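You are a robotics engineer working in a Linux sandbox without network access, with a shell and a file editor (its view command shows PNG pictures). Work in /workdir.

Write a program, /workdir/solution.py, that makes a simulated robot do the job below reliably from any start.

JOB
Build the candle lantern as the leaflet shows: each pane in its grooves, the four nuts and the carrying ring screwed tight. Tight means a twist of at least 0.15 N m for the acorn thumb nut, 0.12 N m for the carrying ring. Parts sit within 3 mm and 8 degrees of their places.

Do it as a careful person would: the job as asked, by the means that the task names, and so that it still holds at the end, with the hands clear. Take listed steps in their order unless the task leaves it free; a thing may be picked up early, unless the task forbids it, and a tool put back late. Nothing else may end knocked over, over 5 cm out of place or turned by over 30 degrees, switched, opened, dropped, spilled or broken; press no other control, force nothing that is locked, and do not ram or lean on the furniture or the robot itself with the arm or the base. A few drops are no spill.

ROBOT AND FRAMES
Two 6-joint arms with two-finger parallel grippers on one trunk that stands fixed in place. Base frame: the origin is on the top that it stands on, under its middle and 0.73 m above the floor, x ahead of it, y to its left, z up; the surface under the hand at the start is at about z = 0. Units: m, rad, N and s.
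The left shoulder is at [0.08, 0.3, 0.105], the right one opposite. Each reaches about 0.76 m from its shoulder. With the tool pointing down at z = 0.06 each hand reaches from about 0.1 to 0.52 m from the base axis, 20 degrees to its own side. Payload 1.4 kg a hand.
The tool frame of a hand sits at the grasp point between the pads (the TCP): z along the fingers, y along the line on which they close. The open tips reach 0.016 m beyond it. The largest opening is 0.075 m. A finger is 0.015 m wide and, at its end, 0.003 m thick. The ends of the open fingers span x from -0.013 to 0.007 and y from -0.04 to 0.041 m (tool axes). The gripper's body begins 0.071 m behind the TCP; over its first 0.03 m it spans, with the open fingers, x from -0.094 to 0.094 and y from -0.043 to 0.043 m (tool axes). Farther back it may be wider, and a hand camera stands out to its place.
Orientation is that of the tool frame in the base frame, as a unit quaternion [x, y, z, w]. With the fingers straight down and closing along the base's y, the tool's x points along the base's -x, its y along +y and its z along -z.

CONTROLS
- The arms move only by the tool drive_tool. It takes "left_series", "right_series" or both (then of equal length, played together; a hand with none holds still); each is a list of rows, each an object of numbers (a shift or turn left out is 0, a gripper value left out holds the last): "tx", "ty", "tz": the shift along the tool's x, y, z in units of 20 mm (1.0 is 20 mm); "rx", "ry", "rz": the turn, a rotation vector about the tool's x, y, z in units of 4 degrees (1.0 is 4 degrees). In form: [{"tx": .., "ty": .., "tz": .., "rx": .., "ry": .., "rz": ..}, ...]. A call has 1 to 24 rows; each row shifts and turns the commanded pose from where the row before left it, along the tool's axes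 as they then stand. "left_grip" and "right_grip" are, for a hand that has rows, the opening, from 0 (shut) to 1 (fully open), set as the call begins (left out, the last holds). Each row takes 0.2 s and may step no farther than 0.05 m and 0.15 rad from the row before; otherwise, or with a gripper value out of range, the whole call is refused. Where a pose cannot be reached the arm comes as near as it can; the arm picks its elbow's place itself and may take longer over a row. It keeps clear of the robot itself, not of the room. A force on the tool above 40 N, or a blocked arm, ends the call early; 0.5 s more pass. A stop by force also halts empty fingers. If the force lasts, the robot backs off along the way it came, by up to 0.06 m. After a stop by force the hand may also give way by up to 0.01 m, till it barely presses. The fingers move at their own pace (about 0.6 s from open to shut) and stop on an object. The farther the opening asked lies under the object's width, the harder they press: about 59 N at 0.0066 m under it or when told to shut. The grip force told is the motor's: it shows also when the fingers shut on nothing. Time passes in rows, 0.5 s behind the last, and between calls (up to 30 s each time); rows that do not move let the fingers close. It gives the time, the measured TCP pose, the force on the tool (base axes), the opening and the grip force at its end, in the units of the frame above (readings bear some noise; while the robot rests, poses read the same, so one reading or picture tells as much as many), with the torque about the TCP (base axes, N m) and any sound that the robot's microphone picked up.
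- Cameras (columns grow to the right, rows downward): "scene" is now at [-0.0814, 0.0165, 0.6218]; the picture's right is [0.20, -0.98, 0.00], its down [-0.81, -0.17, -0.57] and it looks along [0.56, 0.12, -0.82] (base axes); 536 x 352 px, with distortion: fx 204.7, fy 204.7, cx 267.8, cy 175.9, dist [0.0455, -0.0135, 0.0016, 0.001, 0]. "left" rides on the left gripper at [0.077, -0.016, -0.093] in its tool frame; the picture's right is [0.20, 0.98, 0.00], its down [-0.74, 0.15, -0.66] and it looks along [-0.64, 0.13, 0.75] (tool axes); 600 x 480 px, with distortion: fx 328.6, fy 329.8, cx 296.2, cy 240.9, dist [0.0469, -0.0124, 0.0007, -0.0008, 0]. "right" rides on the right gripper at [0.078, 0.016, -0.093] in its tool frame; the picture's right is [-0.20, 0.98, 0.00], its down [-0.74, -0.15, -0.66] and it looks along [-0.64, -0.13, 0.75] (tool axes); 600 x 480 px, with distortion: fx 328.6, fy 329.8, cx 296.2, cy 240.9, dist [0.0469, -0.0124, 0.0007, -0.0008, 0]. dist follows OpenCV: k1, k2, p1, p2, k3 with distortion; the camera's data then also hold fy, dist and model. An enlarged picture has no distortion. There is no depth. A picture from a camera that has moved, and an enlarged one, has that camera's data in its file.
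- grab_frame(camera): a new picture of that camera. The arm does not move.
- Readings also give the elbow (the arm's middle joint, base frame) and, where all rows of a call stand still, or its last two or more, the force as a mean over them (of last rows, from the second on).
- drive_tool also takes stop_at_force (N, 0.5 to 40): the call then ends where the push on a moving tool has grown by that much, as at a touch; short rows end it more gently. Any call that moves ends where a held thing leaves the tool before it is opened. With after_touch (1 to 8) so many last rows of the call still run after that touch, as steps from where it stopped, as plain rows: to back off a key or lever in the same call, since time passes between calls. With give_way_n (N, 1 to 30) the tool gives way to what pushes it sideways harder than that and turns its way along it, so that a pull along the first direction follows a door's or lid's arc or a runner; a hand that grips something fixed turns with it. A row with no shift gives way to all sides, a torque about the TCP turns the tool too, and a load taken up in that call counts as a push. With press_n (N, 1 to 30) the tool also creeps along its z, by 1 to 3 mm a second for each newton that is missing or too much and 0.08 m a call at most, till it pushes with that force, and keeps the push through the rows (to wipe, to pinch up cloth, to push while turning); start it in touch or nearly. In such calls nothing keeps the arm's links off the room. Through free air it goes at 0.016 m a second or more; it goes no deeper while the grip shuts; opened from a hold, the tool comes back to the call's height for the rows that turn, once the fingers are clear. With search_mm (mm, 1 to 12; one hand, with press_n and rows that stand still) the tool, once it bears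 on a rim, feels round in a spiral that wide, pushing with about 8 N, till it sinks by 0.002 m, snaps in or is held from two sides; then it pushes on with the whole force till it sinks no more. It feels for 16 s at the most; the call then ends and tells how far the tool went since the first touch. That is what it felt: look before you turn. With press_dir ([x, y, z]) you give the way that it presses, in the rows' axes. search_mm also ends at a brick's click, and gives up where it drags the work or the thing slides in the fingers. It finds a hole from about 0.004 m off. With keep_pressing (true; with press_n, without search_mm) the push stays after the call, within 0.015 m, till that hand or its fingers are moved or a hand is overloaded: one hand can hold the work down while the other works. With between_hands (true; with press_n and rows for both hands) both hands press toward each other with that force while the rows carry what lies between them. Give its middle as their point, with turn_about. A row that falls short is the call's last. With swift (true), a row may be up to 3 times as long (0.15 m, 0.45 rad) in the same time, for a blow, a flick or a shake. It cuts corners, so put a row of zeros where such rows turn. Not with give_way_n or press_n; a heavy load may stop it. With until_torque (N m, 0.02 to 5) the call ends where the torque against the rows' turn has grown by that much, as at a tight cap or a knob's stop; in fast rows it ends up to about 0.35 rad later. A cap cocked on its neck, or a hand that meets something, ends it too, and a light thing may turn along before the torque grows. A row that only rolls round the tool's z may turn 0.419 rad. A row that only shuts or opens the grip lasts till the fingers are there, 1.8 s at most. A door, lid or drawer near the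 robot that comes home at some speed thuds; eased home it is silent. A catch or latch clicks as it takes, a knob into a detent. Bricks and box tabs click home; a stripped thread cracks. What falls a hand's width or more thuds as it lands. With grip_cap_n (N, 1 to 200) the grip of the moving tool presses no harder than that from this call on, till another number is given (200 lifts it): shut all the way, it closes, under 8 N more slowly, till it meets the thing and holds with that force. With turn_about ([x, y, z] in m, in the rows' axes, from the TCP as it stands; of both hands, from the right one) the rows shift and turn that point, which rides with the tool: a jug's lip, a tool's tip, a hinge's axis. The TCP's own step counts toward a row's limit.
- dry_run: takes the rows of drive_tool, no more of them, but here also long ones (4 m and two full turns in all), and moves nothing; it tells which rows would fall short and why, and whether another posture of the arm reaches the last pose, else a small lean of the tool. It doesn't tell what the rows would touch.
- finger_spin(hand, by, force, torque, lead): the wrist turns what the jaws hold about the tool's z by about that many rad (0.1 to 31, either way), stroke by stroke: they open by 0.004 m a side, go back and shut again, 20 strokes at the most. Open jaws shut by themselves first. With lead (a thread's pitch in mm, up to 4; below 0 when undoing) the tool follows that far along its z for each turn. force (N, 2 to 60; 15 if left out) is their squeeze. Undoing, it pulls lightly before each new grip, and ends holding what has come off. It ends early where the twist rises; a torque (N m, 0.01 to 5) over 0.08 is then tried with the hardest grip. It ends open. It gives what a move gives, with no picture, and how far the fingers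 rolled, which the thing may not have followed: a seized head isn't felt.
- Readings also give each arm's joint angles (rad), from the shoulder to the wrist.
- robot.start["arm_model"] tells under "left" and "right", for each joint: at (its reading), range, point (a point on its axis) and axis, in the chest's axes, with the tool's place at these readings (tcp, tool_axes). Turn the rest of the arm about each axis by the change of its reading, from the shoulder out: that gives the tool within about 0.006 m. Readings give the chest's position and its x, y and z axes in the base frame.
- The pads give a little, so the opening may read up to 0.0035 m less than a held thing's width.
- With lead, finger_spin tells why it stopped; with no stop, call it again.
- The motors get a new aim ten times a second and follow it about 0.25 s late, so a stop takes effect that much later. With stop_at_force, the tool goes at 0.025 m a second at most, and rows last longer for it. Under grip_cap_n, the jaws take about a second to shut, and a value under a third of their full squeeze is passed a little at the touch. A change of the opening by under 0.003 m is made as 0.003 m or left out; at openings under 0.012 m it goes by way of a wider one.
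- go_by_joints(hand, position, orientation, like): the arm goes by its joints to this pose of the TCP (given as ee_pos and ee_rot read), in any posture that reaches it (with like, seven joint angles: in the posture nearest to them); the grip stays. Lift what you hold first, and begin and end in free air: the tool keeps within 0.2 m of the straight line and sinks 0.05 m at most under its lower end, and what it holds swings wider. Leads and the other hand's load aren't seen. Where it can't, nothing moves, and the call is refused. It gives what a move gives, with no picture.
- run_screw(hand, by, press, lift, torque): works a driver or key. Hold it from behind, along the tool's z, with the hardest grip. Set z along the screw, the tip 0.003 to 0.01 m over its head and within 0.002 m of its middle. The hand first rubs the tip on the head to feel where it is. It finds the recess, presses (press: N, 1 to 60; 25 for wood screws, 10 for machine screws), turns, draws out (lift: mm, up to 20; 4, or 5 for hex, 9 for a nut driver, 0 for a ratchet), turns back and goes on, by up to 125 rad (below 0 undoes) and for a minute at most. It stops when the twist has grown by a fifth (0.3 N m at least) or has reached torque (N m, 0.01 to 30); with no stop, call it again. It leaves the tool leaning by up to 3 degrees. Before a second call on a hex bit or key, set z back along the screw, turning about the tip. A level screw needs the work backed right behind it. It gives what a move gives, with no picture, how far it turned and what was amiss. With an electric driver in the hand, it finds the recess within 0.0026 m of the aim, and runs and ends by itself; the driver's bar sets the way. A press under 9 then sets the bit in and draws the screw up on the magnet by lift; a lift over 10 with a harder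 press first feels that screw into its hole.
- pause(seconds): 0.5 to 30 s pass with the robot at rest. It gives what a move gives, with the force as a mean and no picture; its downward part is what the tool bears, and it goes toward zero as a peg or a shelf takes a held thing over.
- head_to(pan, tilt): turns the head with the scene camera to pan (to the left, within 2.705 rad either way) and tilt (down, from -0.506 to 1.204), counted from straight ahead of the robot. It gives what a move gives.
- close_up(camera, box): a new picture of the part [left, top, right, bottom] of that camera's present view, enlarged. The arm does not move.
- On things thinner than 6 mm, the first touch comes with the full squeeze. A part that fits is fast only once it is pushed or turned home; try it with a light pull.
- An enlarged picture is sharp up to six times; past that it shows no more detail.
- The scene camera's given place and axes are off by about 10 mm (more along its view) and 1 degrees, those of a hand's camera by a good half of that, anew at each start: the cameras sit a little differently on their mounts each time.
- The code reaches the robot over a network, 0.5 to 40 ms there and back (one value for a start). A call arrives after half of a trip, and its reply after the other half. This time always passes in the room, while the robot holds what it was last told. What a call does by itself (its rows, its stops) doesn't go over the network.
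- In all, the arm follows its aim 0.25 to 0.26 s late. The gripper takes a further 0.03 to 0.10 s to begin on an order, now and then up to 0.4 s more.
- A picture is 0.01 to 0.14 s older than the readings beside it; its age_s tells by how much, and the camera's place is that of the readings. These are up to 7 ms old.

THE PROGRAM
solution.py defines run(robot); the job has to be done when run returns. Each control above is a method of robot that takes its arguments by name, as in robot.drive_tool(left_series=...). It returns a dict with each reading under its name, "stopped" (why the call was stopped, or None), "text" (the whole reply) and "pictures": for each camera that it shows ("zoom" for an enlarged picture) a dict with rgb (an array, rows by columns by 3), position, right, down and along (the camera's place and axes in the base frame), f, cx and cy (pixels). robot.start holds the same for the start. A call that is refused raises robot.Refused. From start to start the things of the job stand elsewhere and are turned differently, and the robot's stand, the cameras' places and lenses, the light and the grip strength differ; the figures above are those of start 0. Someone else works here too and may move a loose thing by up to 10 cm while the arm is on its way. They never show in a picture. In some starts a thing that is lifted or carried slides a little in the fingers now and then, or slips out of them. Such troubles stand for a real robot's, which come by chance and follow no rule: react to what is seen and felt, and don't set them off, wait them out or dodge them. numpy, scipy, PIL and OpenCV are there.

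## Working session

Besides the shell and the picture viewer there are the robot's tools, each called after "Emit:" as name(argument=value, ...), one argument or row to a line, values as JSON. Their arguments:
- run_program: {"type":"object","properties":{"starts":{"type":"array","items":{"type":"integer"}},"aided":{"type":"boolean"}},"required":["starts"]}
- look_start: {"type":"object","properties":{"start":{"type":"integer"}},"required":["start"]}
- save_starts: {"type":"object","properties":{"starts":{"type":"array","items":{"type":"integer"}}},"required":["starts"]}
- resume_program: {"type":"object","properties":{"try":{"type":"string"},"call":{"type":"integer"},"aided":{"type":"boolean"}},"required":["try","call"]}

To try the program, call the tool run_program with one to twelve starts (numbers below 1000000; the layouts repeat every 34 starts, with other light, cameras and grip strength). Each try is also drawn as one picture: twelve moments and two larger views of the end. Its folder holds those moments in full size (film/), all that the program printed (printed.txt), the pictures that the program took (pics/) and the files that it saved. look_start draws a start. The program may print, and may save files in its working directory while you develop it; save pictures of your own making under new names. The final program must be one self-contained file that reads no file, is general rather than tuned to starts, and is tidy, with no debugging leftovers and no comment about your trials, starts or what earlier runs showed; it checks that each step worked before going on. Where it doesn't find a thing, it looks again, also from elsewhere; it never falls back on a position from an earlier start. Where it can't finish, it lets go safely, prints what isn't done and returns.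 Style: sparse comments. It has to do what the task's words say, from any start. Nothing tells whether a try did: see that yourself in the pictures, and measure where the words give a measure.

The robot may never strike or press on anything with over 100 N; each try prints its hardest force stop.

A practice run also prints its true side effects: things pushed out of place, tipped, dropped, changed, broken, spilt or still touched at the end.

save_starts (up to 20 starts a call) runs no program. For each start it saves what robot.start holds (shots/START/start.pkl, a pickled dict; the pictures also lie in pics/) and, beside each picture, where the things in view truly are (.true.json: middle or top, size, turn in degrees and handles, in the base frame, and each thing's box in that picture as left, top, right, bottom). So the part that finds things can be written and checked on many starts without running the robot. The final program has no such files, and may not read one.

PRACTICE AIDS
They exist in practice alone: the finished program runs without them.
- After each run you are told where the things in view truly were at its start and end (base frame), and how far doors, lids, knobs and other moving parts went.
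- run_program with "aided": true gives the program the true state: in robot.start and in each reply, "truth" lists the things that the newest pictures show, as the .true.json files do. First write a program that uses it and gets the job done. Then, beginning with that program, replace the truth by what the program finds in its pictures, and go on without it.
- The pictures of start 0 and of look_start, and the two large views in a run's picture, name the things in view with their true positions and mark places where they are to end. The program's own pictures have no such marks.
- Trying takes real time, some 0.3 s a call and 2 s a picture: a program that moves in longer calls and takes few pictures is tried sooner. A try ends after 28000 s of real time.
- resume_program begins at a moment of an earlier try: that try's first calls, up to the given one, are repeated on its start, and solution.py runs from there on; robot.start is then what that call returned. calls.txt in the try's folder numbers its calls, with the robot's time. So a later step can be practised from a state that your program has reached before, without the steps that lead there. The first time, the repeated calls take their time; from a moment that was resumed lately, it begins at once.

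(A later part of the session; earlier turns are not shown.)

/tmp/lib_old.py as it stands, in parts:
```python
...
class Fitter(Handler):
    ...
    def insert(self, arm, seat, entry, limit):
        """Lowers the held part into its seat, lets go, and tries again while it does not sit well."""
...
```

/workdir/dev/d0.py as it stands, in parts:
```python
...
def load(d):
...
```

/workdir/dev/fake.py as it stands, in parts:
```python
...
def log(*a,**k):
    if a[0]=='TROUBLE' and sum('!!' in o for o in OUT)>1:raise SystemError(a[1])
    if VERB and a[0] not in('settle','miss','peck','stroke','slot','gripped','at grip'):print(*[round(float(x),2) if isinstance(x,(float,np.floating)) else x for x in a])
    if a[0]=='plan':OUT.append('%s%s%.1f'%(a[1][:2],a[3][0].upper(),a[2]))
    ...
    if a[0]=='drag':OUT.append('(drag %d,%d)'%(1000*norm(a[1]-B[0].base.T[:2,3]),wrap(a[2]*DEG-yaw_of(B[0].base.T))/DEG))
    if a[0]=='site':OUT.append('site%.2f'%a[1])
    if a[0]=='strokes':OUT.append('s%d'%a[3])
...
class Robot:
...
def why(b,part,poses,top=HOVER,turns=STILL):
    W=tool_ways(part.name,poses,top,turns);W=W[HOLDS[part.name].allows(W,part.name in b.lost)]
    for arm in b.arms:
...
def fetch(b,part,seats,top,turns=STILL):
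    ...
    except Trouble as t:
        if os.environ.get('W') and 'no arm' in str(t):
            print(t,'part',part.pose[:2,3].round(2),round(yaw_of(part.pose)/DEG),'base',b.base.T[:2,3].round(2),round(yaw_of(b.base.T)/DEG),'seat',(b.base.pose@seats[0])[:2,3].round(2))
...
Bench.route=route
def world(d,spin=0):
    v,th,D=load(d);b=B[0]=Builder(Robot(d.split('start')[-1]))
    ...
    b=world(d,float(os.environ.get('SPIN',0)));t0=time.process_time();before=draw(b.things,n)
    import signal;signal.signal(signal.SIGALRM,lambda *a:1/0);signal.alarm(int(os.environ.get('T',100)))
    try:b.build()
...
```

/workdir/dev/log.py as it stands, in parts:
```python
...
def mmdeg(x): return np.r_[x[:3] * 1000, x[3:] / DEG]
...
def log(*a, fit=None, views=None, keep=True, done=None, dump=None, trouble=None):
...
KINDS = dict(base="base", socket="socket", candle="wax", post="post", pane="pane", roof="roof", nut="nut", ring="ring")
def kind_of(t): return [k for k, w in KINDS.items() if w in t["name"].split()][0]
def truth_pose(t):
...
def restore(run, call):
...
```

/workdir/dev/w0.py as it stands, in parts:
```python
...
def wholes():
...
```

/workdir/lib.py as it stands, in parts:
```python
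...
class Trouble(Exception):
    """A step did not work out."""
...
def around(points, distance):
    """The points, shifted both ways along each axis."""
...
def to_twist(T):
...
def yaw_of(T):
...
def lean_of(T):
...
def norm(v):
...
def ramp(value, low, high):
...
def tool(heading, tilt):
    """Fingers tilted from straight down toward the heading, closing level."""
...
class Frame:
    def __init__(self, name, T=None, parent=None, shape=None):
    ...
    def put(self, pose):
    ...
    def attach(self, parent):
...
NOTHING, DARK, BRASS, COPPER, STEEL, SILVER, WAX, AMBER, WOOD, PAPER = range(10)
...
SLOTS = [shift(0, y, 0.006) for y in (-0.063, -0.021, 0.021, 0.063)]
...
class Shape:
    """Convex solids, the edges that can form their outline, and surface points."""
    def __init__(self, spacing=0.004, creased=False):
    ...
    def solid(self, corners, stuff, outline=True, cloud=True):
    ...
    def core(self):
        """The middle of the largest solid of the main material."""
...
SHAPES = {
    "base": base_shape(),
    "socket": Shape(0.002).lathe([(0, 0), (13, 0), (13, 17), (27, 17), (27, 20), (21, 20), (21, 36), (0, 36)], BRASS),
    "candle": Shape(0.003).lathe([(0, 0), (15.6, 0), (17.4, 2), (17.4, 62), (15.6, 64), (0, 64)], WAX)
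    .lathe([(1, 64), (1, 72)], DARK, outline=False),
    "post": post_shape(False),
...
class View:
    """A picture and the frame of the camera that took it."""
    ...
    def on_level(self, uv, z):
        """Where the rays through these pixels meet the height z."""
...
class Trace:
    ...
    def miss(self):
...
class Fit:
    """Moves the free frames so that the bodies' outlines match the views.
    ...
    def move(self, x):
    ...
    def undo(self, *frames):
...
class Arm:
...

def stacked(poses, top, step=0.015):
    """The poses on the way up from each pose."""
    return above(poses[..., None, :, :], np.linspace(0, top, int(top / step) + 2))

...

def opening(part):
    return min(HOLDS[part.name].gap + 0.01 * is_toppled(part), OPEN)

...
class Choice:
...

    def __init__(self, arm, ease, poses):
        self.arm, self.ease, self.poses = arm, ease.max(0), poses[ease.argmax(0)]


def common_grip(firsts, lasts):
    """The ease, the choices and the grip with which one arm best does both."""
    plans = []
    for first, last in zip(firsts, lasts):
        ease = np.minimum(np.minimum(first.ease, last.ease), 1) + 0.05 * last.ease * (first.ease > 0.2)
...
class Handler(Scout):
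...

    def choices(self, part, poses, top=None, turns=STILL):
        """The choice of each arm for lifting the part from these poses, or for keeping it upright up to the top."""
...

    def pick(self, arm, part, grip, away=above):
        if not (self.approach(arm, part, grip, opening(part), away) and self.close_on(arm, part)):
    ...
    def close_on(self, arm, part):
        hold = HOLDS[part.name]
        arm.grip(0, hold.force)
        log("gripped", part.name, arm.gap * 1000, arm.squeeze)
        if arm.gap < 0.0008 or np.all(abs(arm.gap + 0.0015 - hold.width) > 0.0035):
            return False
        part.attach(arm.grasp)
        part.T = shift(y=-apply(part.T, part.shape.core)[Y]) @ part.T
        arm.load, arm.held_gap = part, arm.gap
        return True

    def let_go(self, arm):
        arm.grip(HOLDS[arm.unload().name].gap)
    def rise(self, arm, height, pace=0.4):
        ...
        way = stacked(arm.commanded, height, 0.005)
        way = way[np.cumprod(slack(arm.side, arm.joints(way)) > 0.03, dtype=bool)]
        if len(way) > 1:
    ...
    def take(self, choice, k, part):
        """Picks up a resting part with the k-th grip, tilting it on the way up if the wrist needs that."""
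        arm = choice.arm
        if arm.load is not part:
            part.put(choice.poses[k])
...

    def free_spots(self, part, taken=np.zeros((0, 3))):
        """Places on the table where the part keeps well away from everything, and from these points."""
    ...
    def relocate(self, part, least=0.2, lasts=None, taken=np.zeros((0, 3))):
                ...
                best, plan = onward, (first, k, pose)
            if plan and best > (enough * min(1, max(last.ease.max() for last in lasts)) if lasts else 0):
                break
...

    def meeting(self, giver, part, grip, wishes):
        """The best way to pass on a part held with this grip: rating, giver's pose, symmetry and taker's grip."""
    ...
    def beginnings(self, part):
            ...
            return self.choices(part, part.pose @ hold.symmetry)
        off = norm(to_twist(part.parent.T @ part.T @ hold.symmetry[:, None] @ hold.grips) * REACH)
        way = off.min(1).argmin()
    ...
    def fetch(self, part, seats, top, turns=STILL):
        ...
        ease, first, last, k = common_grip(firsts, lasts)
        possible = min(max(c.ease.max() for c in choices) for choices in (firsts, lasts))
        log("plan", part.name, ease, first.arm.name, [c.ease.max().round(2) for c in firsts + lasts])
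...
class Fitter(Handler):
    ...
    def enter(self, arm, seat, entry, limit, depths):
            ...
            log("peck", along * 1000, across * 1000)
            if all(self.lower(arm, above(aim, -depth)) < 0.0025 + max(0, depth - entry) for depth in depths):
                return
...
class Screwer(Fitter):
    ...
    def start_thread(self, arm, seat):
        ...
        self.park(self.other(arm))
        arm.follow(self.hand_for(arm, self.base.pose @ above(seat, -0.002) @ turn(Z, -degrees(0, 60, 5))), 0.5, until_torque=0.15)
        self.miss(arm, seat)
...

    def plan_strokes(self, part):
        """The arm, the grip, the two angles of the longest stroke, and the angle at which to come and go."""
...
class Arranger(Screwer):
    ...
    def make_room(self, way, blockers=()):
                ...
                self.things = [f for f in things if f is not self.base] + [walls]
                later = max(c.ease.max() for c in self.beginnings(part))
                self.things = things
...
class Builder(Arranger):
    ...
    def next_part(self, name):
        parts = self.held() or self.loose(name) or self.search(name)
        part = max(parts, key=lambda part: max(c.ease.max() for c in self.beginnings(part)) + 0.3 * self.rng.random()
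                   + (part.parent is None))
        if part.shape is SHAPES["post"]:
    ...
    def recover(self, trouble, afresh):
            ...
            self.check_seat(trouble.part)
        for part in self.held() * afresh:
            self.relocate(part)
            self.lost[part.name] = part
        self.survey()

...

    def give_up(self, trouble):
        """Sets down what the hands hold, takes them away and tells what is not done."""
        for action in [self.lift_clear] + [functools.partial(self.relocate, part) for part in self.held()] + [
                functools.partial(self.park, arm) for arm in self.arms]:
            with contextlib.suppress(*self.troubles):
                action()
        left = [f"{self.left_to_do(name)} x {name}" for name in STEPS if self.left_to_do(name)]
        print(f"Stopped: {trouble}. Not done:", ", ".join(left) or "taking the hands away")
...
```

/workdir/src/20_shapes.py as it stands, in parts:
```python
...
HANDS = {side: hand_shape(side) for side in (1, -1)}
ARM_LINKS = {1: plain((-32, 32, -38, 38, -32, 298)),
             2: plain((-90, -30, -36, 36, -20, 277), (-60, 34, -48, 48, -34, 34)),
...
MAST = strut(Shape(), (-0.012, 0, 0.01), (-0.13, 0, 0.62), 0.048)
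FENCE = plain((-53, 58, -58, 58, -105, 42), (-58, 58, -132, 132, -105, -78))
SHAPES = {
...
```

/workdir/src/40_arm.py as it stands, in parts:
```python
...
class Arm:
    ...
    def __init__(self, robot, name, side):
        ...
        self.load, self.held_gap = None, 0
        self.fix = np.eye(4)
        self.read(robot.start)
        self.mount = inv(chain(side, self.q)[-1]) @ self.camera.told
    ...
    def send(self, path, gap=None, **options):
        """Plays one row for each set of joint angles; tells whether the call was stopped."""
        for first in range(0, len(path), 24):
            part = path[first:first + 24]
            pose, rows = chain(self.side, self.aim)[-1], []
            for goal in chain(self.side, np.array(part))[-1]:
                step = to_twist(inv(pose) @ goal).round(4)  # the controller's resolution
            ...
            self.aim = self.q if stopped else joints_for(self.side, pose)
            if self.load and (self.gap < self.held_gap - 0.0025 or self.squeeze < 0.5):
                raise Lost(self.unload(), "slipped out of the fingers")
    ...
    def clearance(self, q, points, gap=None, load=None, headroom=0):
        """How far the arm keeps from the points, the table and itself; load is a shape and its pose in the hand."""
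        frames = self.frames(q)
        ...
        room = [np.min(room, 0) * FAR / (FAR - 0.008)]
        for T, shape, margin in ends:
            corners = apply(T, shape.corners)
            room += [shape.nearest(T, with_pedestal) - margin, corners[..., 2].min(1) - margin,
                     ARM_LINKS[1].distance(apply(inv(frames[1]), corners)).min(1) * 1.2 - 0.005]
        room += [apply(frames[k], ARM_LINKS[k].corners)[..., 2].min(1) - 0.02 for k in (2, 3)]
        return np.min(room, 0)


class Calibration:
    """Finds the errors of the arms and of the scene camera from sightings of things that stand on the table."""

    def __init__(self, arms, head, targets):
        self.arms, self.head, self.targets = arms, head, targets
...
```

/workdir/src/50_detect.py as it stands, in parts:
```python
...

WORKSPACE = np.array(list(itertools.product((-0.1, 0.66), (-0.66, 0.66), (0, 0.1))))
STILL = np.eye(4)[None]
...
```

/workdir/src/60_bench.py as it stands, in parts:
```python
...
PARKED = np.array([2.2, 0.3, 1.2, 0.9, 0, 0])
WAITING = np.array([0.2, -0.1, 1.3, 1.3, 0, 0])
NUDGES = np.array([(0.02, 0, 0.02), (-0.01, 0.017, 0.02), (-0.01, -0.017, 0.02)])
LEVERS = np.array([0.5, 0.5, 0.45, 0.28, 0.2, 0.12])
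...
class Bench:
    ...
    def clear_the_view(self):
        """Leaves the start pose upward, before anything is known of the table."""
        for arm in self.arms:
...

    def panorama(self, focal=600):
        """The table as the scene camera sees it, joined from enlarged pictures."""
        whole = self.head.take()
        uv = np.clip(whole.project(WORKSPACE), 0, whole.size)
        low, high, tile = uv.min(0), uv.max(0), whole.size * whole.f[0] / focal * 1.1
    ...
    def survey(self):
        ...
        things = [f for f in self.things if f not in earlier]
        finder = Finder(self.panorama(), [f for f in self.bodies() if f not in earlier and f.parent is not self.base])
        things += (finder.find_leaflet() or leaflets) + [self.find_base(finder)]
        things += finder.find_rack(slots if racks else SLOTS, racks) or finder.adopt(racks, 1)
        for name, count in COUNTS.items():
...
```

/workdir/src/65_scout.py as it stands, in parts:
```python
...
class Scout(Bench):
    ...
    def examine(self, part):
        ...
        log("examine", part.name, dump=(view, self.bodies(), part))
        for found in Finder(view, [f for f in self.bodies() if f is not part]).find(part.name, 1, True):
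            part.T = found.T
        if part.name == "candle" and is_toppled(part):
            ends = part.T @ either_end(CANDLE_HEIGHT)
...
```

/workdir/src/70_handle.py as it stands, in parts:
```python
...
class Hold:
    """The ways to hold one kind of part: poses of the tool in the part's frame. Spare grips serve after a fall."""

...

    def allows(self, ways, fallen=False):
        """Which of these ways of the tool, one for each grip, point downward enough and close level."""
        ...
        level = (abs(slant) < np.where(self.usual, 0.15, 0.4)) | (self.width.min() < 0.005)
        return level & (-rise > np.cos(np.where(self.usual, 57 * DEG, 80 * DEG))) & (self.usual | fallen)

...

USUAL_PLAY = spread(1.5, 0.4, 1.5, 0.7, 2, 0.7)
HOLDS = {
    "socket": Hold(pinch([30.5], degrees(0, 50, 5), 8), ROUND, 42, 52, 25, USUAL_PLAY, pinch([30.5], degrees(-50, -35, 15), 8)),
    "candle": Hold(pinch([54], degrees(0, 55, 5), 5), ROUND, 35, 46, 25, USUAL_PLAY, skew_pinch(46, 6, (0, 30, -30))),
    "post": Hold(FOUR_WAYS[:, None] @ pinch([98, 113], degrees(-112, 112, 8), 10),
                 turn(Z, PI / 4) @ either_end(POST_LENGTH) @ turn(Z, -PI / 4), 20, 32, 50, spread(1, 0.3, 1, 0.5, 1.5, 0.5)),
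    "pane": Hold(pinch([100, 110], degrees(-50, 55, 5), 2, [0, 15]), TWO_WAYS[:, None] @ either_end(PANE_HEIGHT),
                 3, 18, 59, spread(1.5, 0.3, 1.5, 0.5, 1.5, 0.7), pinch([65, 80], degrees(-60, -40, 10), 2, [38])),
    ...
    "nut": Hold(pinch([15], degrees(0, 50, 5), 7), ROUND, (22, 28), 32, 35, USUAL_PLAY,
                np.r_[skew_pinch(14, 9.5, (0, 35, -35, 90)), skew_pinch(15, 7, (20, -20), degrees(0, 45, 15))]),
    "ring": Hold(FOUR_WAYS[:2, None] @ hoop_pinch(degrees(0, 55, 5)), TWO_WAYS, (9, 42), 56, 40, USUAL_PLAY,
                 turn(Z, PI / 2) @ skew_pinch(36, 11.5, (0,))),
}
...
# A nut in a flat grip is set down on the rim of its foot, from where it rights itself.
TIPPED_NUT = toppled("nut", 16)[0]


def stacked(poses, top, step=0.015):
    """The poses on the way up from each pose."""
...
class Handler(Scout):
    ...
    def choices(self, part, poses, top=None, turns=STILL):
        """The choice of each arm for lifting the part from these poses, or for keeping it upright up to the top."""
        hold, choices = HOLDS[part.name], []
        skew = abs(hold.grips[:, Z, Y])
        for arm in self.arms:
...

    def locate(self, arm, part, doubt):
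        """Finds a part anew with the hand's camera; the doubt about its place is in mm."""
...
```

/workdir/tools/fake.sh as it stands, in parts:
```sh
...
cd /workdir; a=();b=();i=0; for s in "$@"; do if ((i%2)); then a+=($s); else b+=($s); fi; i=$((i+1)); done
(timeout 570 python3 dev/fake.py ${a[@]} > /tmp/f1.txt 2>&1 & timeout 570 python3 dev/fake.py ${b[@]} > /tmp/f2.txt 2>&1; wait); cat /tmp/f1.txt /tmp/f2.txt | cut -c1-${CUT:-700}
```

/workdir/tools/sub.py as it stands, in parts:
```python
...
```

```bash
cd /workdir && sed -n 546,570p runs/044_start29/calls.txt | tr '\n' ';'; echo; for f in runs/04[034]_*/log.txt; do grep -B1 -A1 "at its end\|from this posture" $f | sed "s#^#$(basename $(dirname $f)) #" | sed 's/drive_tool None .*can: //' | cut -c1-150; done | grep -v "^\S* --" | head -90
```

```text
546 845.6 s close_up;547 845.6 s close_up;548 847.6 s drive_tool;549 853.0 s drive_tool;550 855.1 s drive_tool;551 860.2 s drive_tool;552 860.2 s grab_frame;553 860.3 s close_up;554 860.3 s close_up;555 860.4 s close_up;556 860.5 s close_up;557 860.5 s close_up;558 860.6 s close_up;559 866.3 s drive_tool;560 867.7 s drive_tool;561 867.8 s grab_frame;562 867.8 s close_up;563 867.9 s close_up;564 867.9 s close_up;565 868.0 s close_up;566 868.0 s close_up;567 868.1 s close_up;568 877.5 s drive_tool;569 882.9 s drive_tool;570 885.0 s drive_tool;
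043_start36 INJECT candle
043_start36    !! 114 row 3 (row 3: joint 4 at its end (1 is at the shoulder); short by 0.006 m and 0.0 rad)']
043_start36 [167 c114 322s cpu48] TROUBLE the candle was let go on purpose
043_start42 INJECT candle
043_start42    !! 100 row 3 (row 3: joint 4 at its end (1 is at the shoulder); short by 0.008 m and 0.0 rad)']
043_start42 [116 c100 304s cpu37] TROUBLE the candle was let go on purpose
043_start48 [289 c193 538s cpu67] gripped candle 34.0 21.9
043_start48    !! 195 row 22 (row 22: joint 4 at its end (1 is at the shoulder); short by 0.006 m and 0.052 rad)']
043_start48 INJECT candle
043_start48    !! 196 row 6 (row 6: joint 4 at its end (1 is at the shoulder); short by 0.004 m and 0.035 rad)']
043_start48 [290 c196 548s cpu67] TROUBLE the candle was let go on purpose
043_start48 [763 c570 1544s cpu129] inspect pane [0.92, 0.92, 0.83, 0.97] 0.389 [-0.13 -0.13  0.55 -0.11  0.09  0.39] [ 0.42  0.25  0.64  0.06 -0.06 -
043_start48    !! 572 row 19 (row 19: the arm can't take that pose from this posture; short by 0.021 m and 0.07 rad)"]
043_start48 [764 c572 1568s cpu133] TROUBLE the left arm falls short
043_start48    !! 574 row 7 (row 7: joint 4 at its end (1 is at the shoulder); short by 0.012 m and 0.105 rad)']
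043_start48 [765 c574 1577s cpu135] TROUBLE the left arm falls short
043_start48    !! 575 row 1 (row 1: joint 4 at its end (1 is at the shoulder); short by 0.015 m and 0.035 rad)']
043_start48 [766 c575 1582s cpu137] TROUBLE the left arm falls short
043_start48 [767 c575 1582s cpu137] relocate pane 1 [ 0.31 -0.37]
043_start48    !! 584 row 12 (row 12: joint 4 at its end (1 is at the shoulder); short by 0.005 m and 0.07 rad)']
043_start48 [771 c584 1606s cpu137] TROUBLE the left arm falls short
043_start51 [1227 c588 1761s cpu338] relocate post 1 [0.26 0.18]
043_start51    !! 597 row 1 (row 1: the arm can't take that pose from this posture; short by 0.0 m and 0.07 rad)"]
043_start51 [1231 c606 1794s cpu339] base False 0.916 [-0.   -0.02  0.    0.   -0.01 -0.02]
044_start24 [462 c334 1131s cpu108] passes 0.891
044_start24    !! 337 row 1 (row 1: the arm can't take that pose from this posture; short by 0.01 m and 0.017 rad)"]
044_start24 [463 c337 1141s cpu109] TROUBLE the right arm falls short
044_start24 [670 c536 1688s cpu138] TROUBLE the post slipped out of the fingers
044_start24    !! 538 row 8 (row 8: joint 4 at its end (1 is at the shoulder); short by 0.004 m and 0.0 rad)']
044_start24 [671 c547 1708s cpu139] base False 0.942 [-0.05 -0.05  0.01 -0.04  0.02 -0.  ]
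044_start29 [566 c547 1817s cpu97] TROUBLE the pane has turned in the fingers
044_start29    !! 548 row 5 (row 5: joint 4 at its end (1 is at the shoulder); short by 0.003 m and 0.0 rad)']
044_start29 [567 c558 1863s cpu98] base False 0.881 [ 0.66  0.32 -0.01  0.   -0.16  0.  ]
044_start29 [589 c558 1868s cpu102] passes 0.846
044_start29    !! 559 row 2 (row 2: joint 4 at its end (1 is at the shoulder); short by 0.017 m and 0.07 rad)']
044_start29 [590 c559 1877s cpu102] TROUBLE the right arm falls short
```

```bash
cd /workdir && python3 - <<'E'
import sys; sys.path.insert(0,'tools')
from sub import *
# shapes
f='src/20_shapes.py'
sub(f,"1: plain((-32, 32, -38, 38, -32, 298))","1: plain((-32, 32, -38, 38, 25, 298))")
sub(f,"(-58, 58, -132, 132, -105, -78))","(-58, 58, -132, 132, -105, -68))")
# arm
f='src/40_arm.py'
sub(f,"        self.fix = np.eye(4)\n        self.read(robot.start)","        self.fix, self.wall = np.eye(4), shift(2)\n        self.read(robot.start)")
sub(f,'''"""How far the arm keeps from the points, the table and itself; load''','''"""How far the arm keeps from the points, the table, the wall and itself; load''')
between(f,"        for T, shape, margin in ends:\n            corners = apply(T, shape.corners)","class Calibration",'''        for T, shape, margin in ends:
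            corners = apply(T, shape.corners)
            room += [shape.nearest(T, with_pedestal) - margin, self.leeway(corners) - margin,
                     ARM_LINKS[1].distance(apply(inv(frames[1]), corners)).min(1) * 1.2 - 0.005]
        room += [self.leeway(apply(frames[k], ARM_LINKS[k].corners)) - 0.02 for k in (2, 3)]
        return np.min(room, 0)

    def leeway(self, corners):
        return np.minimum(corners[..., Z], -apply(inv(self.wall), corners)[..., X]).min(-1)


''')
sub(f,'''        for first in range(0, len(path), 24):
            part = path[first:first + 24]
            pose, rows = chain(self.side, self.aim)[-1], []
            for goal in chain(self.side, np.array(part))[-1]:''','''        path = np.clip(path, *LIMITS[self.side] + [[0.015], [-0.015]])
        for first in range(0, len(path), 24):
            pose, rows = chain(self.side, self.aim)[-1], []
            for goal in chain(self.side, path[first:first + 24])[-1]:''')
sub(f,"self.gap < self.held_gap - 0.0025 or","self.gap < max(self.held_gap - 0.0025, 0.0008) or")
# bench
f='src/60_bench.py'
sub(f,"WAITING = np.array([0.2, -0.1, 1.3, 1.3, 0, 0])","WAITING = np.array([0.2, -0.1, 1.3, 1.3, 0, 0])\nFOLDED = np.array([0, -0.4, 1.3, 1.35, 0, 0])")
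between(f,'        """Leaves the start pose upward','    def panorama','''        """Leaves the start pose upward and swings round folded, before anything is known of the room."""
        for arm in self.arms:
            t = np.linspace(0, 1, 21)[1:]
            place = flat(*arm.hand.pose[:2, 3], arm.q[0], arm.hand.pose[2, 3])
            tilt = turn(Y, -30 * DEG * np.clip(1.15 * t - 0.15, 0, 1))
            rising = arm.joints(above(place, (0.24 - place[2, 3]) * t) @ tilt @ inv(place) @ arm.hand.pose)
            folded = [np.r_[q[0], FOLDED[1:]] for q in (rising[-1], self.parking(arm))]
            arm.play(np.r_[rising, sampled([rising[-1], *folded, self.parking(arm)])])
            self.park(arm)
        self.robot.head_to(pan=0.0, tilt=1.05)
        view = self.head.take()
        self.head.frame.T = view.told
        self.left.wall = self.right.wall = Finder(view, self.bodies()).find_wall()

''')
sub(f,'''    def panorama(self, focal=600):
        """The table as the scene camera sees it, joined from enlarged pictures."""
        whole = self.head.take()
''','''    def panorama(self, whole, focal=600):
        """The table as the scene camera sees it, joined from enlarged parts of its whole view."""
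''')
between(f,'''        finder = Finder(self.panorama(), [f''','''        things += finder.find_rack''','''        whole, known = self.head.take(), [f for f in self.bodies() if f not in earlier and f.parent is not self.base]
        leaflets = Finder(whole, known).find_leaflet(self.left.wall) or leaflets
        finder = Finder(self.panorama(whole), known + leaflets)
        things += leaflets + [self.find_base(finder)]
''')
sub('src/50_detect.py',"itertools.product((-0.1, 0.66), (-0.66, 0.66), (0, 0.1))","itertools.product((-0.1, 0.72), (-0.66, 0.66), (0, 0.1))")
# scout
f='src/65_scout.py'
sub(f,'''        for found in Finder(view, [f for f in self.bodies() if f is not part]).find(part.name, 1, True):
            part.T = found.T
''','''        with contextlib.suppress(Trouble):
            for found in Finder(view, [f for f in self.bodies() if f is not part]).find(part.name, 1, True):
                part.T = found.T
''')
# handling
f='src/70_handle.py'
sub(f,"Spare grips serve after a fall.","Spare grips serve where those fail.")
sub(f,'''    def allows(self, ways, fallen=False):''','''    def allows(self, ways, spare=False):''')
sub(f,"& (self.usual | fallen)","& (self.usual | spare)")
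between(f,'USUAL_PLAY = spread','    "post": Hold(','''USUAL_PLAY = spread(1.5, 0.4, 1.5, 0.7, 2, 0.7)
INWARD = degrees(-50, -10, 10)
HOLDS = {
    "socket": Hold(pinch([30.5], degrees(0, 50, 5), 8), ROUND, 42, 52, 25, USUAL_PLAY, pinch([30.5], INWARD, 8)),
    "candle": Hold(pinch([54], degrees(0, 55, 5), 5), ROUND, 35, 46, 25, USUAL_PLAY,
                   np.r_[pinch([54], INWARD, 5), skew_pinch(46, 6, (0, 30, -30))]),
''')
sub(f,"np.r_[skew_pinch(14, 9.5, (0, 35, -35, 90)), skew_pinch(15, 7, (20, -20), degrees(0, 45, 15))]),","np.r_[pinch([15], INWARD[1:], 7), skew_pinch(14, 9.5, (0, 35, -35, 90)), skew_pinch(15, 7, (20, -20), degrees(0, 45, 15))]),")
sub(f,"                 turn(Z, PI / 2) @ skew_pinch(36, 11.5, (0,))),","                 np.r_[hoop_pinch(INWARD), pinch([53], degrees(-45, 45, 15), 5), turn(Z, PI / 2) @ skew_pinch(36, 11.5, (0,))]),")
sub(f,'''TIPPED_NUT = toppled("nut", 16)[0]
''','''TIPPED_NUT = toppled("nut", 16)[0]
# Far out, the fingers meet a pane in the rack only at a slant. It swings into line with them as it leaves its slot.
SLANTS = shift(z=0.11) @ turn(X, np.outer((1, -1), (6, 12, 18, 25, 33, 42)).ravel() * DEG) @ shift(z=-0.11)
''')
between(f,'''        hold, choices = HOLDS[part.name], []
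        skew''','''    def locate(''','''        hold, choices, fallen = HOLDS[part.name], [], part.name in self.lost
        skew = abs(hold.grips[:, Z, Y])
        for arm in self.arms:
            ways = tool_ways(part.name, poses, top or HOVER, turns)
            if not top:
                ways[:, :, -1] = eased(arm, ways[:, :, -1])
            if not top and way_in(part) is backed:
                ways = np.concatenate([backed(ways[:, :, :1], np.array([0, HOVER / 2, HOVER, 0])), ways], 2)
            ease, allowed = np.zeros(ways.shape[:2]), hold.allows(ways, fallen or not (top or part.name == "pane"))
            ease[allowed] = self.ease(arm, ways[allowed], opening(part) + slant_gap(slant), [part])
            ease = np.where(hold.usual, ease, np.minimum(ease, 0.25 + 0.15 * fallen + 0.1 * ease - 0.15 * skew))
            choices.append(Choice(arm, ease * ((skew < 0.1) | (not top)), poses))
        return choices

''')
E
grep -n "def ramp" -A3 src/10_geom.py; grep -n "def lean_of" -A3 src/10_geom.py; grep -n "def shift" -A8 src/10_geom.py; grep -n "def tool" -A5 src/10_geom.py; grep -n "def around" -A4 src/*.py;  grep -n "def apply" -A4 src/*.py; grep -h "gripped pane" runs/04*/log.txt | awk '{print $7}' | sort -n | uniq -c | tr '\n' ' '
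```

```text
112:def ramp(value, low, high):
113-    return np.clip((value - low) / (high - low), 0, 1)
114-
115-
96:def lean_of(T):
97-    return np.arccos(np.clip(T[..., 2, 2], -1, 1))
98-
99-
47:def shift(x=0.0, y=0.0, z=0.0):
48-    v = np.stack(np.broadcast_arrays(x, y, z), -1)
49-    T = np.tile(np.eye(4), v.shape[:-1] + (1, 1))
50-    T[..., :3, 3] = v
51-    return T
52-
53-
54-def inv(T):
55-    out = np.zeros_like(T)
129:def tool(heading, tilt):
130-    """Fingers tilted from straight down toward the heading, closing level."""
131-    return turn(Z, heading) @ turn(Y, PI - np.asarray(tilt))
132-
133-
134-class Frame:
src/10_geom.py:66:def around(points, distance):
src/10_geom.py-67-    """The points, shifted both ways along each axis."""
src/10_geom.py-68-    return np.vstack([points + distance * d for d in np.r_[np.eye(3), -np.eye(3)]])
src/10_geom.py-69-
src/10_geom.py-70-
src/10_geom.py:62:def apply(T, points):
src/10_geom.py-63-    return np.asarray(points) @ np.swapaxes(T[..., :3, :3], -1, -2) + (T[..., None, :3, 3] if T.ndim > 2 else T[:3, 3])
src/10_geom.py-64-
src/10_geom.py-65-
src/10_geom.py-66-def around(points, distance):
     30 2.2      77 2.3      68 2.4       1 2.5       3 2.6       1 14.9 
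```

```bash
cd /workdir && python3 - <<'E'
import sys; sys.path.insert(0,'tools')
from sub import *
f='src/70_handle.py'
between(f,"# Far out, the fingers meet","\n\ndef stacked",'''# Far out, the fingers meet a pane in the rack only at a slant. It swings into line with them as it leaves its slot.
SLANTS, SLANT_AT, SLANT_FORCE = np.array([0, 6, 12, 18, 25, 33, 42]) * DEG, shift(z=0.11), 10
''')
sub(f,'''def opening(part):
    return min(HOLDS[part.name].gap + 0.01 * is_toppled(part), OPEN)''','''def opening(part, slant=0):
    return min(HOLDS[part.name].gap + 0.01 * is_toppled(part) + 0.027 * np.tan(slant), OPEN)''')
sub(f,'''    def __init__(self, arm, ease, poses):
        self.arm, self.ease, self.poses = arm, ease.max(0), poses[ease.argmax(0)]

''','''    def __init__(self, arm, ease, poses):
        self.arm, self.ease, self.poses = arm, ease.max(0), poses[ease.argmax(0)]


def best_ease(choices):
    return max(choice.ease.max() for choice in choices)

''')
sub(f,"def choices(self, part, poses, top=None, turns=STILL):","def choices(self, part, poses, top=None, turns=STILL, slant=0):")
sub(f,'''            ease[allowed] = self.ease(arm, ways[allowed], opening(part) + slant_gap(slant), [part])
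            ease = np.where(hold.usual, ease, np.minimum(ease, 0.25 + 0.15 * fallen + 0.1 * ease - 0.15 * skew))
''','''            ease[allowed] = self.ease(arm, ways[allowed], opening(part, slant), [part])
            ease = np.where(hold.usual, ease, np.minimum(ease, 0.25 + 0.15 * fallen + 0.1 * ease - 0.15 * skew))
            if slant:
                ease = np.minimum(ease, 0.55 + 0.05 * ease - 0.3 * slant) * (hold.grips[:, Z, 3] >= SLANT_AT[Z, 3])
''')
between(f,"    def pick(self, arm, part, grip, away=above):","    def let_go(",'''    def pick(self, arm, part, grip, away=above, slant=0):
        if not (self.approach(arm, part, grip, opening(part, slant), away) and self.close_on(arm, part, slant)):
            arm.grip(opening(part, slant))
            arm.glide(away(arm.commanded, HOVER))
            raise Lost(part, "was missed by the fingers")

    def close_on(self, arm, part, slant):
        hold = HOLDS[part.name]
        arm.grip(0, SLANT_FORCE if slant else hold.force)
        log("gripped", part.name, arm.gap * 1000, arm.squeeze, slant / DEG, arm.force)
        if arm.gap < 0.0008 or np.all(abs(arm.gap + 0.0015 - hold.width) > 0.0035 + 0.04 * slant):
            return False
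        part.attach(arm.grasp)
        part.T = shift(y=-apply(part.T, part.shape.core)[Y]) @ part.T
        arm.load, arm.held_gap = part, min(arm.gap, hold.width.max())
        return True

''')
sub(f,"slack(arm.side, arm.joints(way)) > 0.03, dtype=bool)]","slack(arm.side, arm.joints(inv(arm.fix) @ way) + arm.lag) > 0.03, dtype=bool)]")
between(f,'''        arm = choice.arm
        if arm.load is not part:''','    def free_spots','''        arm, hold = choice.arm, HOLDS[part.name]
        if arm.load is part:
            return arm
        part.put(min(part.pose @ hold.symmetry, key=lambda pose: np.sum(abs(pose - choice.poses[k]))))
        lean, swing = inv(part.pose) @ choice.poses[k], (part.pose - choice.poses[k])[:3, 3] * (1, 1, 0)
        slant = round(lean_of(lean), 3)
        self.pick(arm, part, lean @ hold.grips[k], way_in(part), slant)
        heights = np.linspace(0, 0.14, 29)
        way = shift(*np.outer(swing, ramp(heights, 0.02, 0.05))) @ above(arm.commanded, heights)
        way = eased(arm, way, arm.commanded[2, 3], ramp(heights, 0.026, HOVER))
        good = (self.ease(arm, way[:, None], arm.gap, ()) > 0.2) | (heights < 0.031)
        arm.follow(way[np.cumprod(good, dtype=bool)], 0.15 if slant else 0.4)
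        if slant:
            part.T = inv(hold.grips[k])
            log("drawn", arm.gap * 1000, arm.squeeze, arm.force, good.sum())
            arm.grip(0, hold.force)
        return arm

''')
sub(f,"min(1, max(last.ease.max() for last in lasts)) if lasts","min(1, best_ease(lasts)) if lasts")
sub(f,"possible = min(max(c.ease.max() for c in choices) for choices in (firsts, lasts))","possible = min(best_ease(firsts), best_ease(lasts))")
between(f,'''        hold = HOLDS[part.name]
        if part.parent not in [arm.grasp''','''        off = norm(to_twist(part.parent.T''','''        hold = HOLDS[part.name]
        if part.parent not in [arm.grasp for arm in self.arms]:
            options = [self.choices(part, part.pose @ hold.symmetry)]
            for slant in SLANTS[1:] if part.name == "pane" and way_in(part) is above else ():
                if best_ease(options[-1]) > 0.33:
                    break
                leans = SLANT_AT @ turn(X, np.array([slant, -slant])) @ inv(SLANT_AT)
                options.append(self.choices(part, (part.pose @ hold.symmetry[:, None] @ leans).reshape(-1, 4, 4), slant=slant))
            return max(options, key=best_ease)
''')
sub(f,"np.array([0, 6, 12, 18, 25, 33, 42]) * DEG","np.array([6, 12, 18, 25, 33, 42]) * DEG");sub(f,"SLANTS[1:] if","SLANTS if")
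sub(f,'''    def meeting(self, giver,''','''    def lay_down(self, arm):
        """Lowers a held part onto any free spot, as flat as the arm can hold it there."""
        part, (x, y, _) = arm.load, self.rng.choice(self.free_spots(arm.load), 1500).T
        heading, tilt, roll = self.rng.uniform((-PI, 0, -2), (PI, 1.5, 2), (len(x), 3)).T
        poses = shift(x, y) @ tool(heading, tilt) @ turn(Z, roll) @ arm.grasp.T @ part.T
        poses = above(poses, -apply(poses, part.shape.corners)[..., Z].min(1))
        ease = self.ease(arm, stacked(self.hand_for(arm, poses), HOVER, 0.025), HOLDS[part.name].gap, [part])
        self.set_down(arm, poses[np.argmin(apply(poses, part.shape.core[None])[:, 0, Z] + (ease < 0.2))])

    def regain(self, arm):
        """Finds out how far a held part has turned in the fingers."""
        part, fits = arm.load, []
        views = [camera.look(around(cloud_of([part]), 0.04)) for camera in (self.head, arm.camera)]
        for arm.grasp.T in arm.grasp.T @ turn(Y, np.array([0, 1, -1, 2, -2, 3, -3, 4, -4, 0]) * 14 * DEG):
            fits.append(Fit(views, [[part]], {arm.grasp: 4 * HOLDS[part.name].play, arm.hand: 2 * HAND_DOUBT}, self.bodies(), [1]))
            fits[-1].undo()
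        fit = max(fits, key=lambda fit: min(fit.quality(part), fit.quality(part, view=views[0]) + 0.2))
        if fit.quality(part) > max(0.55, fits[0].quality(part) + 0.05) or fit.quality(part) > 0.7:
            fit.move(fit.x)
            fit.undo(arm.hand)
        log("regain", part.name, np.array([[f.quality(part, view=v) for f in fits] for v in views]), mmdeg(to_twist(arm.grasp.T)), fit=fit, views=views)

    def meeting(self, giver,''')
f='src/78_site.py'
sub(f,"later = max(c.ease.max() for c in self.beginnings(part))","later = best_ease(self.beginnings(part))")
f='src/80_job.py'
sub(f,'''max(parts, key=lambda part: max(c.ease.max() for c in self.beginnings(part)) + 0.3 * self.rng.random()
                   + (part.parent is None))''','''max(parts, key=lambda part: best_ease(self.beginnings(part)) + (part.parent is None)
                   + 0.3 * self.rng.random() * bool(self.shunned))''')
sub(f,'''        for part in self.held() * afresh:
            self.relocate(part)
            self.lost[part.name] = part
''','''        for arm in [arm for arm in self.arms if arm.load]:
            self.regain(arm)
        for part in self.held() * afresh:
            self.relocate(part)
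            self.lost[part.name] = part
''')
between(f,'''        for action in [self.lift_clear]''','''            with contextlib.suppress(*self.troubles):
                action()''','''        for arm, action in itertools.product(self.arms, (self.put_away, self.park)):
''')
sub(f,'''            with contextlib.suppress(*self.troubles):
                action()''','''            with contextlib.suppress(*self.troubles):
                self.lift_clear()
                action(arm)''')
sub(f,'''    def give_up(self, trouble):''','''    def put_away(self, arm):
        if arm.load and not self.relocate(arm.load):
            self.lay_down(arm)

    def give_up(self, trouble):''')
f='src/75_fit.py'
sub(f,"< 0.0025 + max(0, depth - entry) for depth","< 0.0025 + 0.5 * max(0, depth - entry) for depth")
f='src/77_screw.py'
between(f,'''        arm.follow(self.hand_for(arm, self.base.pose @ above(seat, -0.002)''','''    def plan_strokes''','''        way = self.hand_for(arm, self.base.pose @ above(seat, -0.002) @ turn(Z, -degrees(0, 60, 5)))
        arm.follow(way, 0.5, until_torque=0.15)
        if self.miss(arm, seat)[0] > 0.003:
            arm.follow(way[::-1], 0.5)
            raise Trouble(f"the {part.name} does not take the thread")
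        self.leave(arm, seat @ turn(Z, yaw_of(inv(self.base.pose @ seat) @ part.pose)))

''')
E
./build.sh
cat > dev/w2.py <<'E'
"""Collects the worlds of all layouts."""
import glob,json,pickle,sys
exec(open("lib.py").read()); exec(open("dev/log.py").read())
class R: pass
ROBOT[0]=R();log=lambda *a,**k:None
sys.path.insert(0,'dev');from w0 import wholes
W={};WH={k%34:v for k,v in wholes().items()}
for d in sorted(glob.glob('runs/04[0234]_*')):
    n=int(d.split('start')[-1])%34;cks=sorted(int(f.split('_')[-1][:-4]) for f in glob.glob(d+'/ck_*.pkl'))
    if cks and cks[0]<100:
        b=restore(d[5:],cks[0]);W[n]=[(f.name,f.pose) for f in b.things if f.name!='leaflet']
for n in range(34):
    r=R();r.start=pickle.load(open(f'/workdir/shots/{n}/start.pkl','rb'));b=Builder(r)
    if n in WH:
        f=WH[n];D=json.load(open(f[:-3]+'json'));D['rgb']=cv2.imread(f)[...,::-1].copy()
        for a in b.arms:a.update(b.parking(a))
    else:D=r.start['pictures']['scene']
    v=View(D,Frame('c'));v.frame.T=v.told;F=Finder(v,b.bodies());w=F.find_wall();l=F.find_leaflet(w)
    if n not in W:
        th={}
        for cam in('scene','left','right'):
            for t in json.load(open(f'/workdir/shots/{n}/pics/000_{cam}.true.json'))['things']:
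                if any(x in t['name'].split() for x in KINDS.values()):th[(t['name'],tuple(t['centre']))]=(kind_of(t),truth_pose(t))
        W[n]=[t for t in th.values() if t[0]!='pane'];P=np.array([t[1] for t in th.values() if t[0]=='pane'])
        rack=flat(*P[:,:2,3].mean(0),yaw_of(P[0]));W[n]+=[('rack',rack)]+[('pane',rack@s) for s in SLOTS]
        px={27:(138,116),31:(262,182),33:(318,185)}
        if not any(t[0]=='ring' for t in W[n]):
            u=View(r.start['pictures']['scene'],Frame('c'));u.frame.T=u.told
            p=u.on_level([{27:(166,122),31:(258,143),33:(322,191)}[n]],.025)[0];W[n].append(('ring',flat(*p[:2],.5)))
        print(n,len(P),[(k,sum(t[0]==k for t in W[n])) for k in COUNTS],[T[:2,3] for k,T in W[n] if k=='ring'])
    W[n]=dict(things=W[n],wall=w,leaflet=[(f.T,f.shape.hulls[0]) for f in l])
    print(n,len(W[n]['things']),round(yaw_of(w)/DEG),len(l),end=' | ')
pickle.dump(W,open('dev/worlds.pkl','wb'))
E
python3 dev/w2.py
```

```text
0 18 -2 1 | 1 18 0 1 | 2 18 0 1 | 3 18 0 1 | 4 17 -2 1 | 5 18 0 1 | 6 18 -2 1 | 7 18 -2 1 | 8 18 -2 1 | 9 18 0 1 | 10 18 2 1 | 11 18 2 1 | 12 18 0 1 | 13 18 0 1 | 14 18 0 1 | 15 17 2 1 | 16 18 0 1 | 17 18 0 1 | 18 18 0 1 | 19 18 2 1 | 20 18 0 1 | 21 18 0 1 | 22 18 0 1 | 23 18 2 1 | 24 18 44 1 | 25 18 0 1 | 26 18 2 1 | 27 4 [('roof', 1), ('pane', 4), ('post', 4), ('socket', 1), ('candle', 1), ('ring', 1), ('nut', 4)] [array([0.39, 0.41])]
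27 18 -44 1 | 28 18 0 1 | 29 18 0 1 | 30 17 0 1 | 31 4 [('roof', 1), ('pane', 4), ('post', 4), ('socket', 1), ('candle', 1), ('ring', 1), ('nut', 4)] [array([0.28, 0.1 ])]
31 18 2 1 | 32 4 [('roof', 1), ('pane', 4), ('post', 4), ('socket', 1), ('candle', 1), ('ring', 1), ('nut', 3)] [array([ 0.36, -0.11])]
32 17 -2 1 | 33 4 [('roof', 1), ('pane', 4), ('post', 4), ('socket', 1), ('candle', 1), ('ring', 1), ('nut', 4)] [array([ 0.35, -0.15])]
33 18 2 1 | 
```

```bash
cd /workdir && python3 - <<'E'
import sys; sys.path.insert(0,'tools')
from sub import *
f='dev/fake.py'
between(f,"def world(d,spin=0):","    import signal",'''def world(n,spin=0):
    W=pickle.load(open('/workdir/dev/worlds.pkl','rb'))[int(n)];b=B[0]=Builder(Robot(n))
    for a in b.arms:a.update(b.parking(a));a.aim=a.q;a.wall=W['wall']
    b.things=[Frame(k,T,shape=SHAPES[k]) for k,T in W['things']]+[Frame('leaflet',T,shape=Shape().solid(c,PAPER,outline=False)) for T,c in W['leaflet']]
    b.base=b.loose('base')[0];b.base.T=b.base.T@turn(Z,spin*DEG)
    for p in b.loose('pane'):p.attach(b.loose('rack')[0])
    for k,c in COUNTS.items():
        if len(b.loose(k))<c:
            f=Frame(k,shape=SHAPES[k]);f.T=shift(*b.rng.choice(b.free_spots(f)));b.things.append(f)
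    OUT.clear()
    return b
Builder.regain=lambda *a:None;Builder.examine=lambda *a:None
if __name__=='__main__':
  for n in sys.argv[1:]:
    b=world(n,float(os.environ.get('SPIN',0)));t0=time.process_time()
    if os.environ.get('TOUR'):OUT.append('tour %d %d'%tuple(len(b.tour(a,[b.base]+b.loose('roof'),9)) for a in b.arms))
''')
sub(f,"'slot','gripped','at grip')","'slot','at grip')")
sub(f,"    if a[0]=='site'","    if a[0]=='gripped' and a[4]:OUT.append('/%d'%round(a[4]))\n    if a[0]=='site'")
sub(f,"'no arm' in str(t)","'cannot be' in str(t)")
sub(f,"HOLDS[part.name].allows(W,part.name in b.lost)","HOLDS[part.name].allows(W,top==HOVER)")
E
TOUR=1 T=200 W=1 CUT=900 tools/fake.sh 20 21 24 25 27 29 31 33 2>&1
```

```text
21 tour 9 9 site0.00 (drag 55,39) (mv nut 1.0) (mv nut 1.0) (mv ring 0.4) site0.73 soL0.8 caL1.1 site0.73 (mv ring 0.4) poL0.0>1.0 poL0.0>0.7 poL0.0>0.6 poL0.0>0.4 paL0.6 paL0.9 paR0.4 paL0.0>0.8 roR1.1 nuR1.1 s140 nuL1.1 s125 nuR0.9 s140 nuR0.9 s140 riR0.0 (mv ring 0.9) riL0.9 s109 sim 1362s cpu 54s
25 tour 9 9 site1.00 soL0.8 caR1.1 site1.00 (mv nut 1.0) poL0.0>1.0 poL0.0>0.9 poL0.0>0.5 <hand_over.glide.follow f-post+6 h-right hand-4> poL0.0>0.4 paR0.8 paR0.5 paR0.3 /6 paL0.0>0.5 roL1.1 nuL1.1 s145 nuR1.1 s145 nuL1.1 s130 nuR1.1 s135 riR0.6 s109 sim 1261s cpu 45s
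the nut cannot be brought to its place part [ 0.1  -0.17] 0 base [0.27 0.03] 7 seat [ 0.32 -0.02]
    left 220 | e0.16 c1.50 t35 h-90 f-fence+1 | e0.03 c1.50 t45 h-120 f-fence-1 | e-0.11 c1.50 t48 h-63 L3-mast+6 h-mast+6 f-fence-2
    right 278 | e0.14 c0.99 t10 h0 f-fence+1 | e0.04 c1.26 t5 h29 f-fence+0 | e-0.31 c0.30 t34 h119 h-fence-4 f-fence-1
    left 28 | e0.97 c0.96 t29 h-8  | e0.86 c1.20 t29 h-23  | e0.31 c0.30 t35 h-53 h-roof+6
    right 34 | e1.07 c1.08 t35 h96  | e1.01 c1.50 t50 h96  | e0.55 c0.52 t25 h96 
29 tour 9 9 site0.00 (drag 17,-1) (mv nut 1.0) (mv nut 0.2) site0.41 (drag 0,0) (mv nut 0.2) site0.40 (drag 0,0) (mv nut 0.2) site0.39 soL0.7 caL1.1 site0.39 (mv nut 0.2) poL0.0>0.9 poL0.4>0.9 poL0.0>0.6 poL0.0>0.4 paR0.9 paR0.7 paR0.7 paR0.3 roL1.1 nuR1.1 s144 nuL1.1 s144 nuL1.1 s145 nuL0.2 (mv nut 0.2) (mv nut 0.2) sim 1030s cpu 57s
33 tour 9 9 site0.83 soL0.8 caL1.1 site0.83 poL0.0>0.9 poL0.0>0.8 poL0.0>0.7 poL0.0>0.4 paR0.8 paR0.7 paR0.6 paL0.0>0.5 roL1.1 nuR1.1 s144 nuR1.1 s140 nuL1.1 s144 nuL1.1 s135 riR1.1 s110 sim 1214s cpu 42s
20 tour 9 9 site0.66 soL0.5 caR1.1 site0.66 poL0.0>0.9 poL0.7 poL0.0>0.9 poL0.0>0.5 paR0.7 paR0.7 paL0.0>0.6 paL0.0>0.5 roL1.1 nuL1.1 s144 nuL0.9 s145 nuR1.1 s140 nuL0.9 s135 riL1.1 s114 sim 1183s cpu 31s
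24 tour 9 9 site1.00 soR0.3 caR1.1 site1.00 (mv ring 0.4) poL0.2>0.9 poL0.0>0.7 poL0.6 poL0.2>0.7 paR0.4 /33 paR0.5 /33 paL0.0>0.4 /42 paL0.0>0.4 /6 roL1.1 nuR1.1 s140 nuL1.1 s135 nuR1.1 s140 nuR1.0 s130 riL0.2 (mv ring 1.1) riR1.1 s114 sim 1224s cpu 44s
the post cannot be brought to its place part [0.64 0.52] -72 base [0.08 0.12] -64 seat [0.15 0.1 ]
    left 0
    right 0
    left 3 | e0.49 c0.48 t40 h-64  | e0.39 c0.39 t32 h-64 h-base+6
    right 10 | e0.49 c0.91 t48 h116 h-pane+6 | e0.44 c0.43 t40 h116  | e-1.06 c0.76 t56 h25 h-post+3 L3-mast-6 h-mast-14
27 tour 9 9 site0.00 soL0.0 (mv socket 0.4) soR0.4 caR1.1 site0.00 (mv post 0.2) poL0.0>0.9 poL0.0>0.6 poL0.0>0.3 <hand_over.reach.travel L1-right hand+2 L2-right hand-1 L1-finger-9 L2-finger+2 L2-link-9> <approach.reach.travel L3-link-3 h-link+6 f-link+4> poL0.0>0.0 (mv post 0.2) sim 282s cpu 23s
the candle cannot be brought to its place part [0.14 0.3 ] -106 base [ 0.24 -0.04] -67 seat [ 0.24 -0.04]
    left 37 | e-0.19 c0.41 t0 h29 h-fence-3 f-fence-2 h-self+7 | e-0.58 c0.37 t0 h44 h-fence-8 f-fence-7 | e-1.54 c0.44 t4 h-30 h-fence-9 f-fence-5 h-self-12
    right 30 | e-0.57 c1.50 t58 h119 h-ring+6 h-fence+0 f-fence-8 | e-0.66 c1.25 t54 h119 h-ring+6 h-fence+0 f-fence-9 | e-1.08 c1.33 t50 h58 h-fence-15 f-fence-10
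    left 52 | e0.94 c0.92 t29 h-37  | e0.63 c0.67 t25 h-67  | e-0.07 c1.09 t45 h-112 h-base-2
    right 62 | e1.20 c1.19 t29 h52  | e0.85 c0.82 t25 h52  | e-0.03 c0.42 t40 h112 h-base+3 f-base-1
31 tour 9 9 site0.00 (drag 114,18) (mv nut 1.0) (mv ring 1.0) (mv candle 0.2) site0.89 soL0.4 caL0.0 (mv candle 0.2) (mv candle 0.2) sim 90s cpu 16s
```

```bash
cd /workdir && grep -l dry_run dev/*.py; f=$(grep -l dry_run dev/*.py | tail -1); cat $f | cut -c1-260; grep -l "would" runs/*/printed.txt | head; grep -h "would" runs/*/printed.txt | cut -c1-500 | head -4; ls runs/*/probe* runs/*/dry* 2>/dev/null
```

```text
runs/004_start6/printed.txt
left hand would fall short: row 1 (row 1: joint 4 at its end (1 is at the shoulder); short by 0.591 m and 0.0 rad; no clear posture reaches the last pose from here) 0.24942231178283691
runs/034_start10/dry.pkl
runs/035_start10/dry.pkl
```

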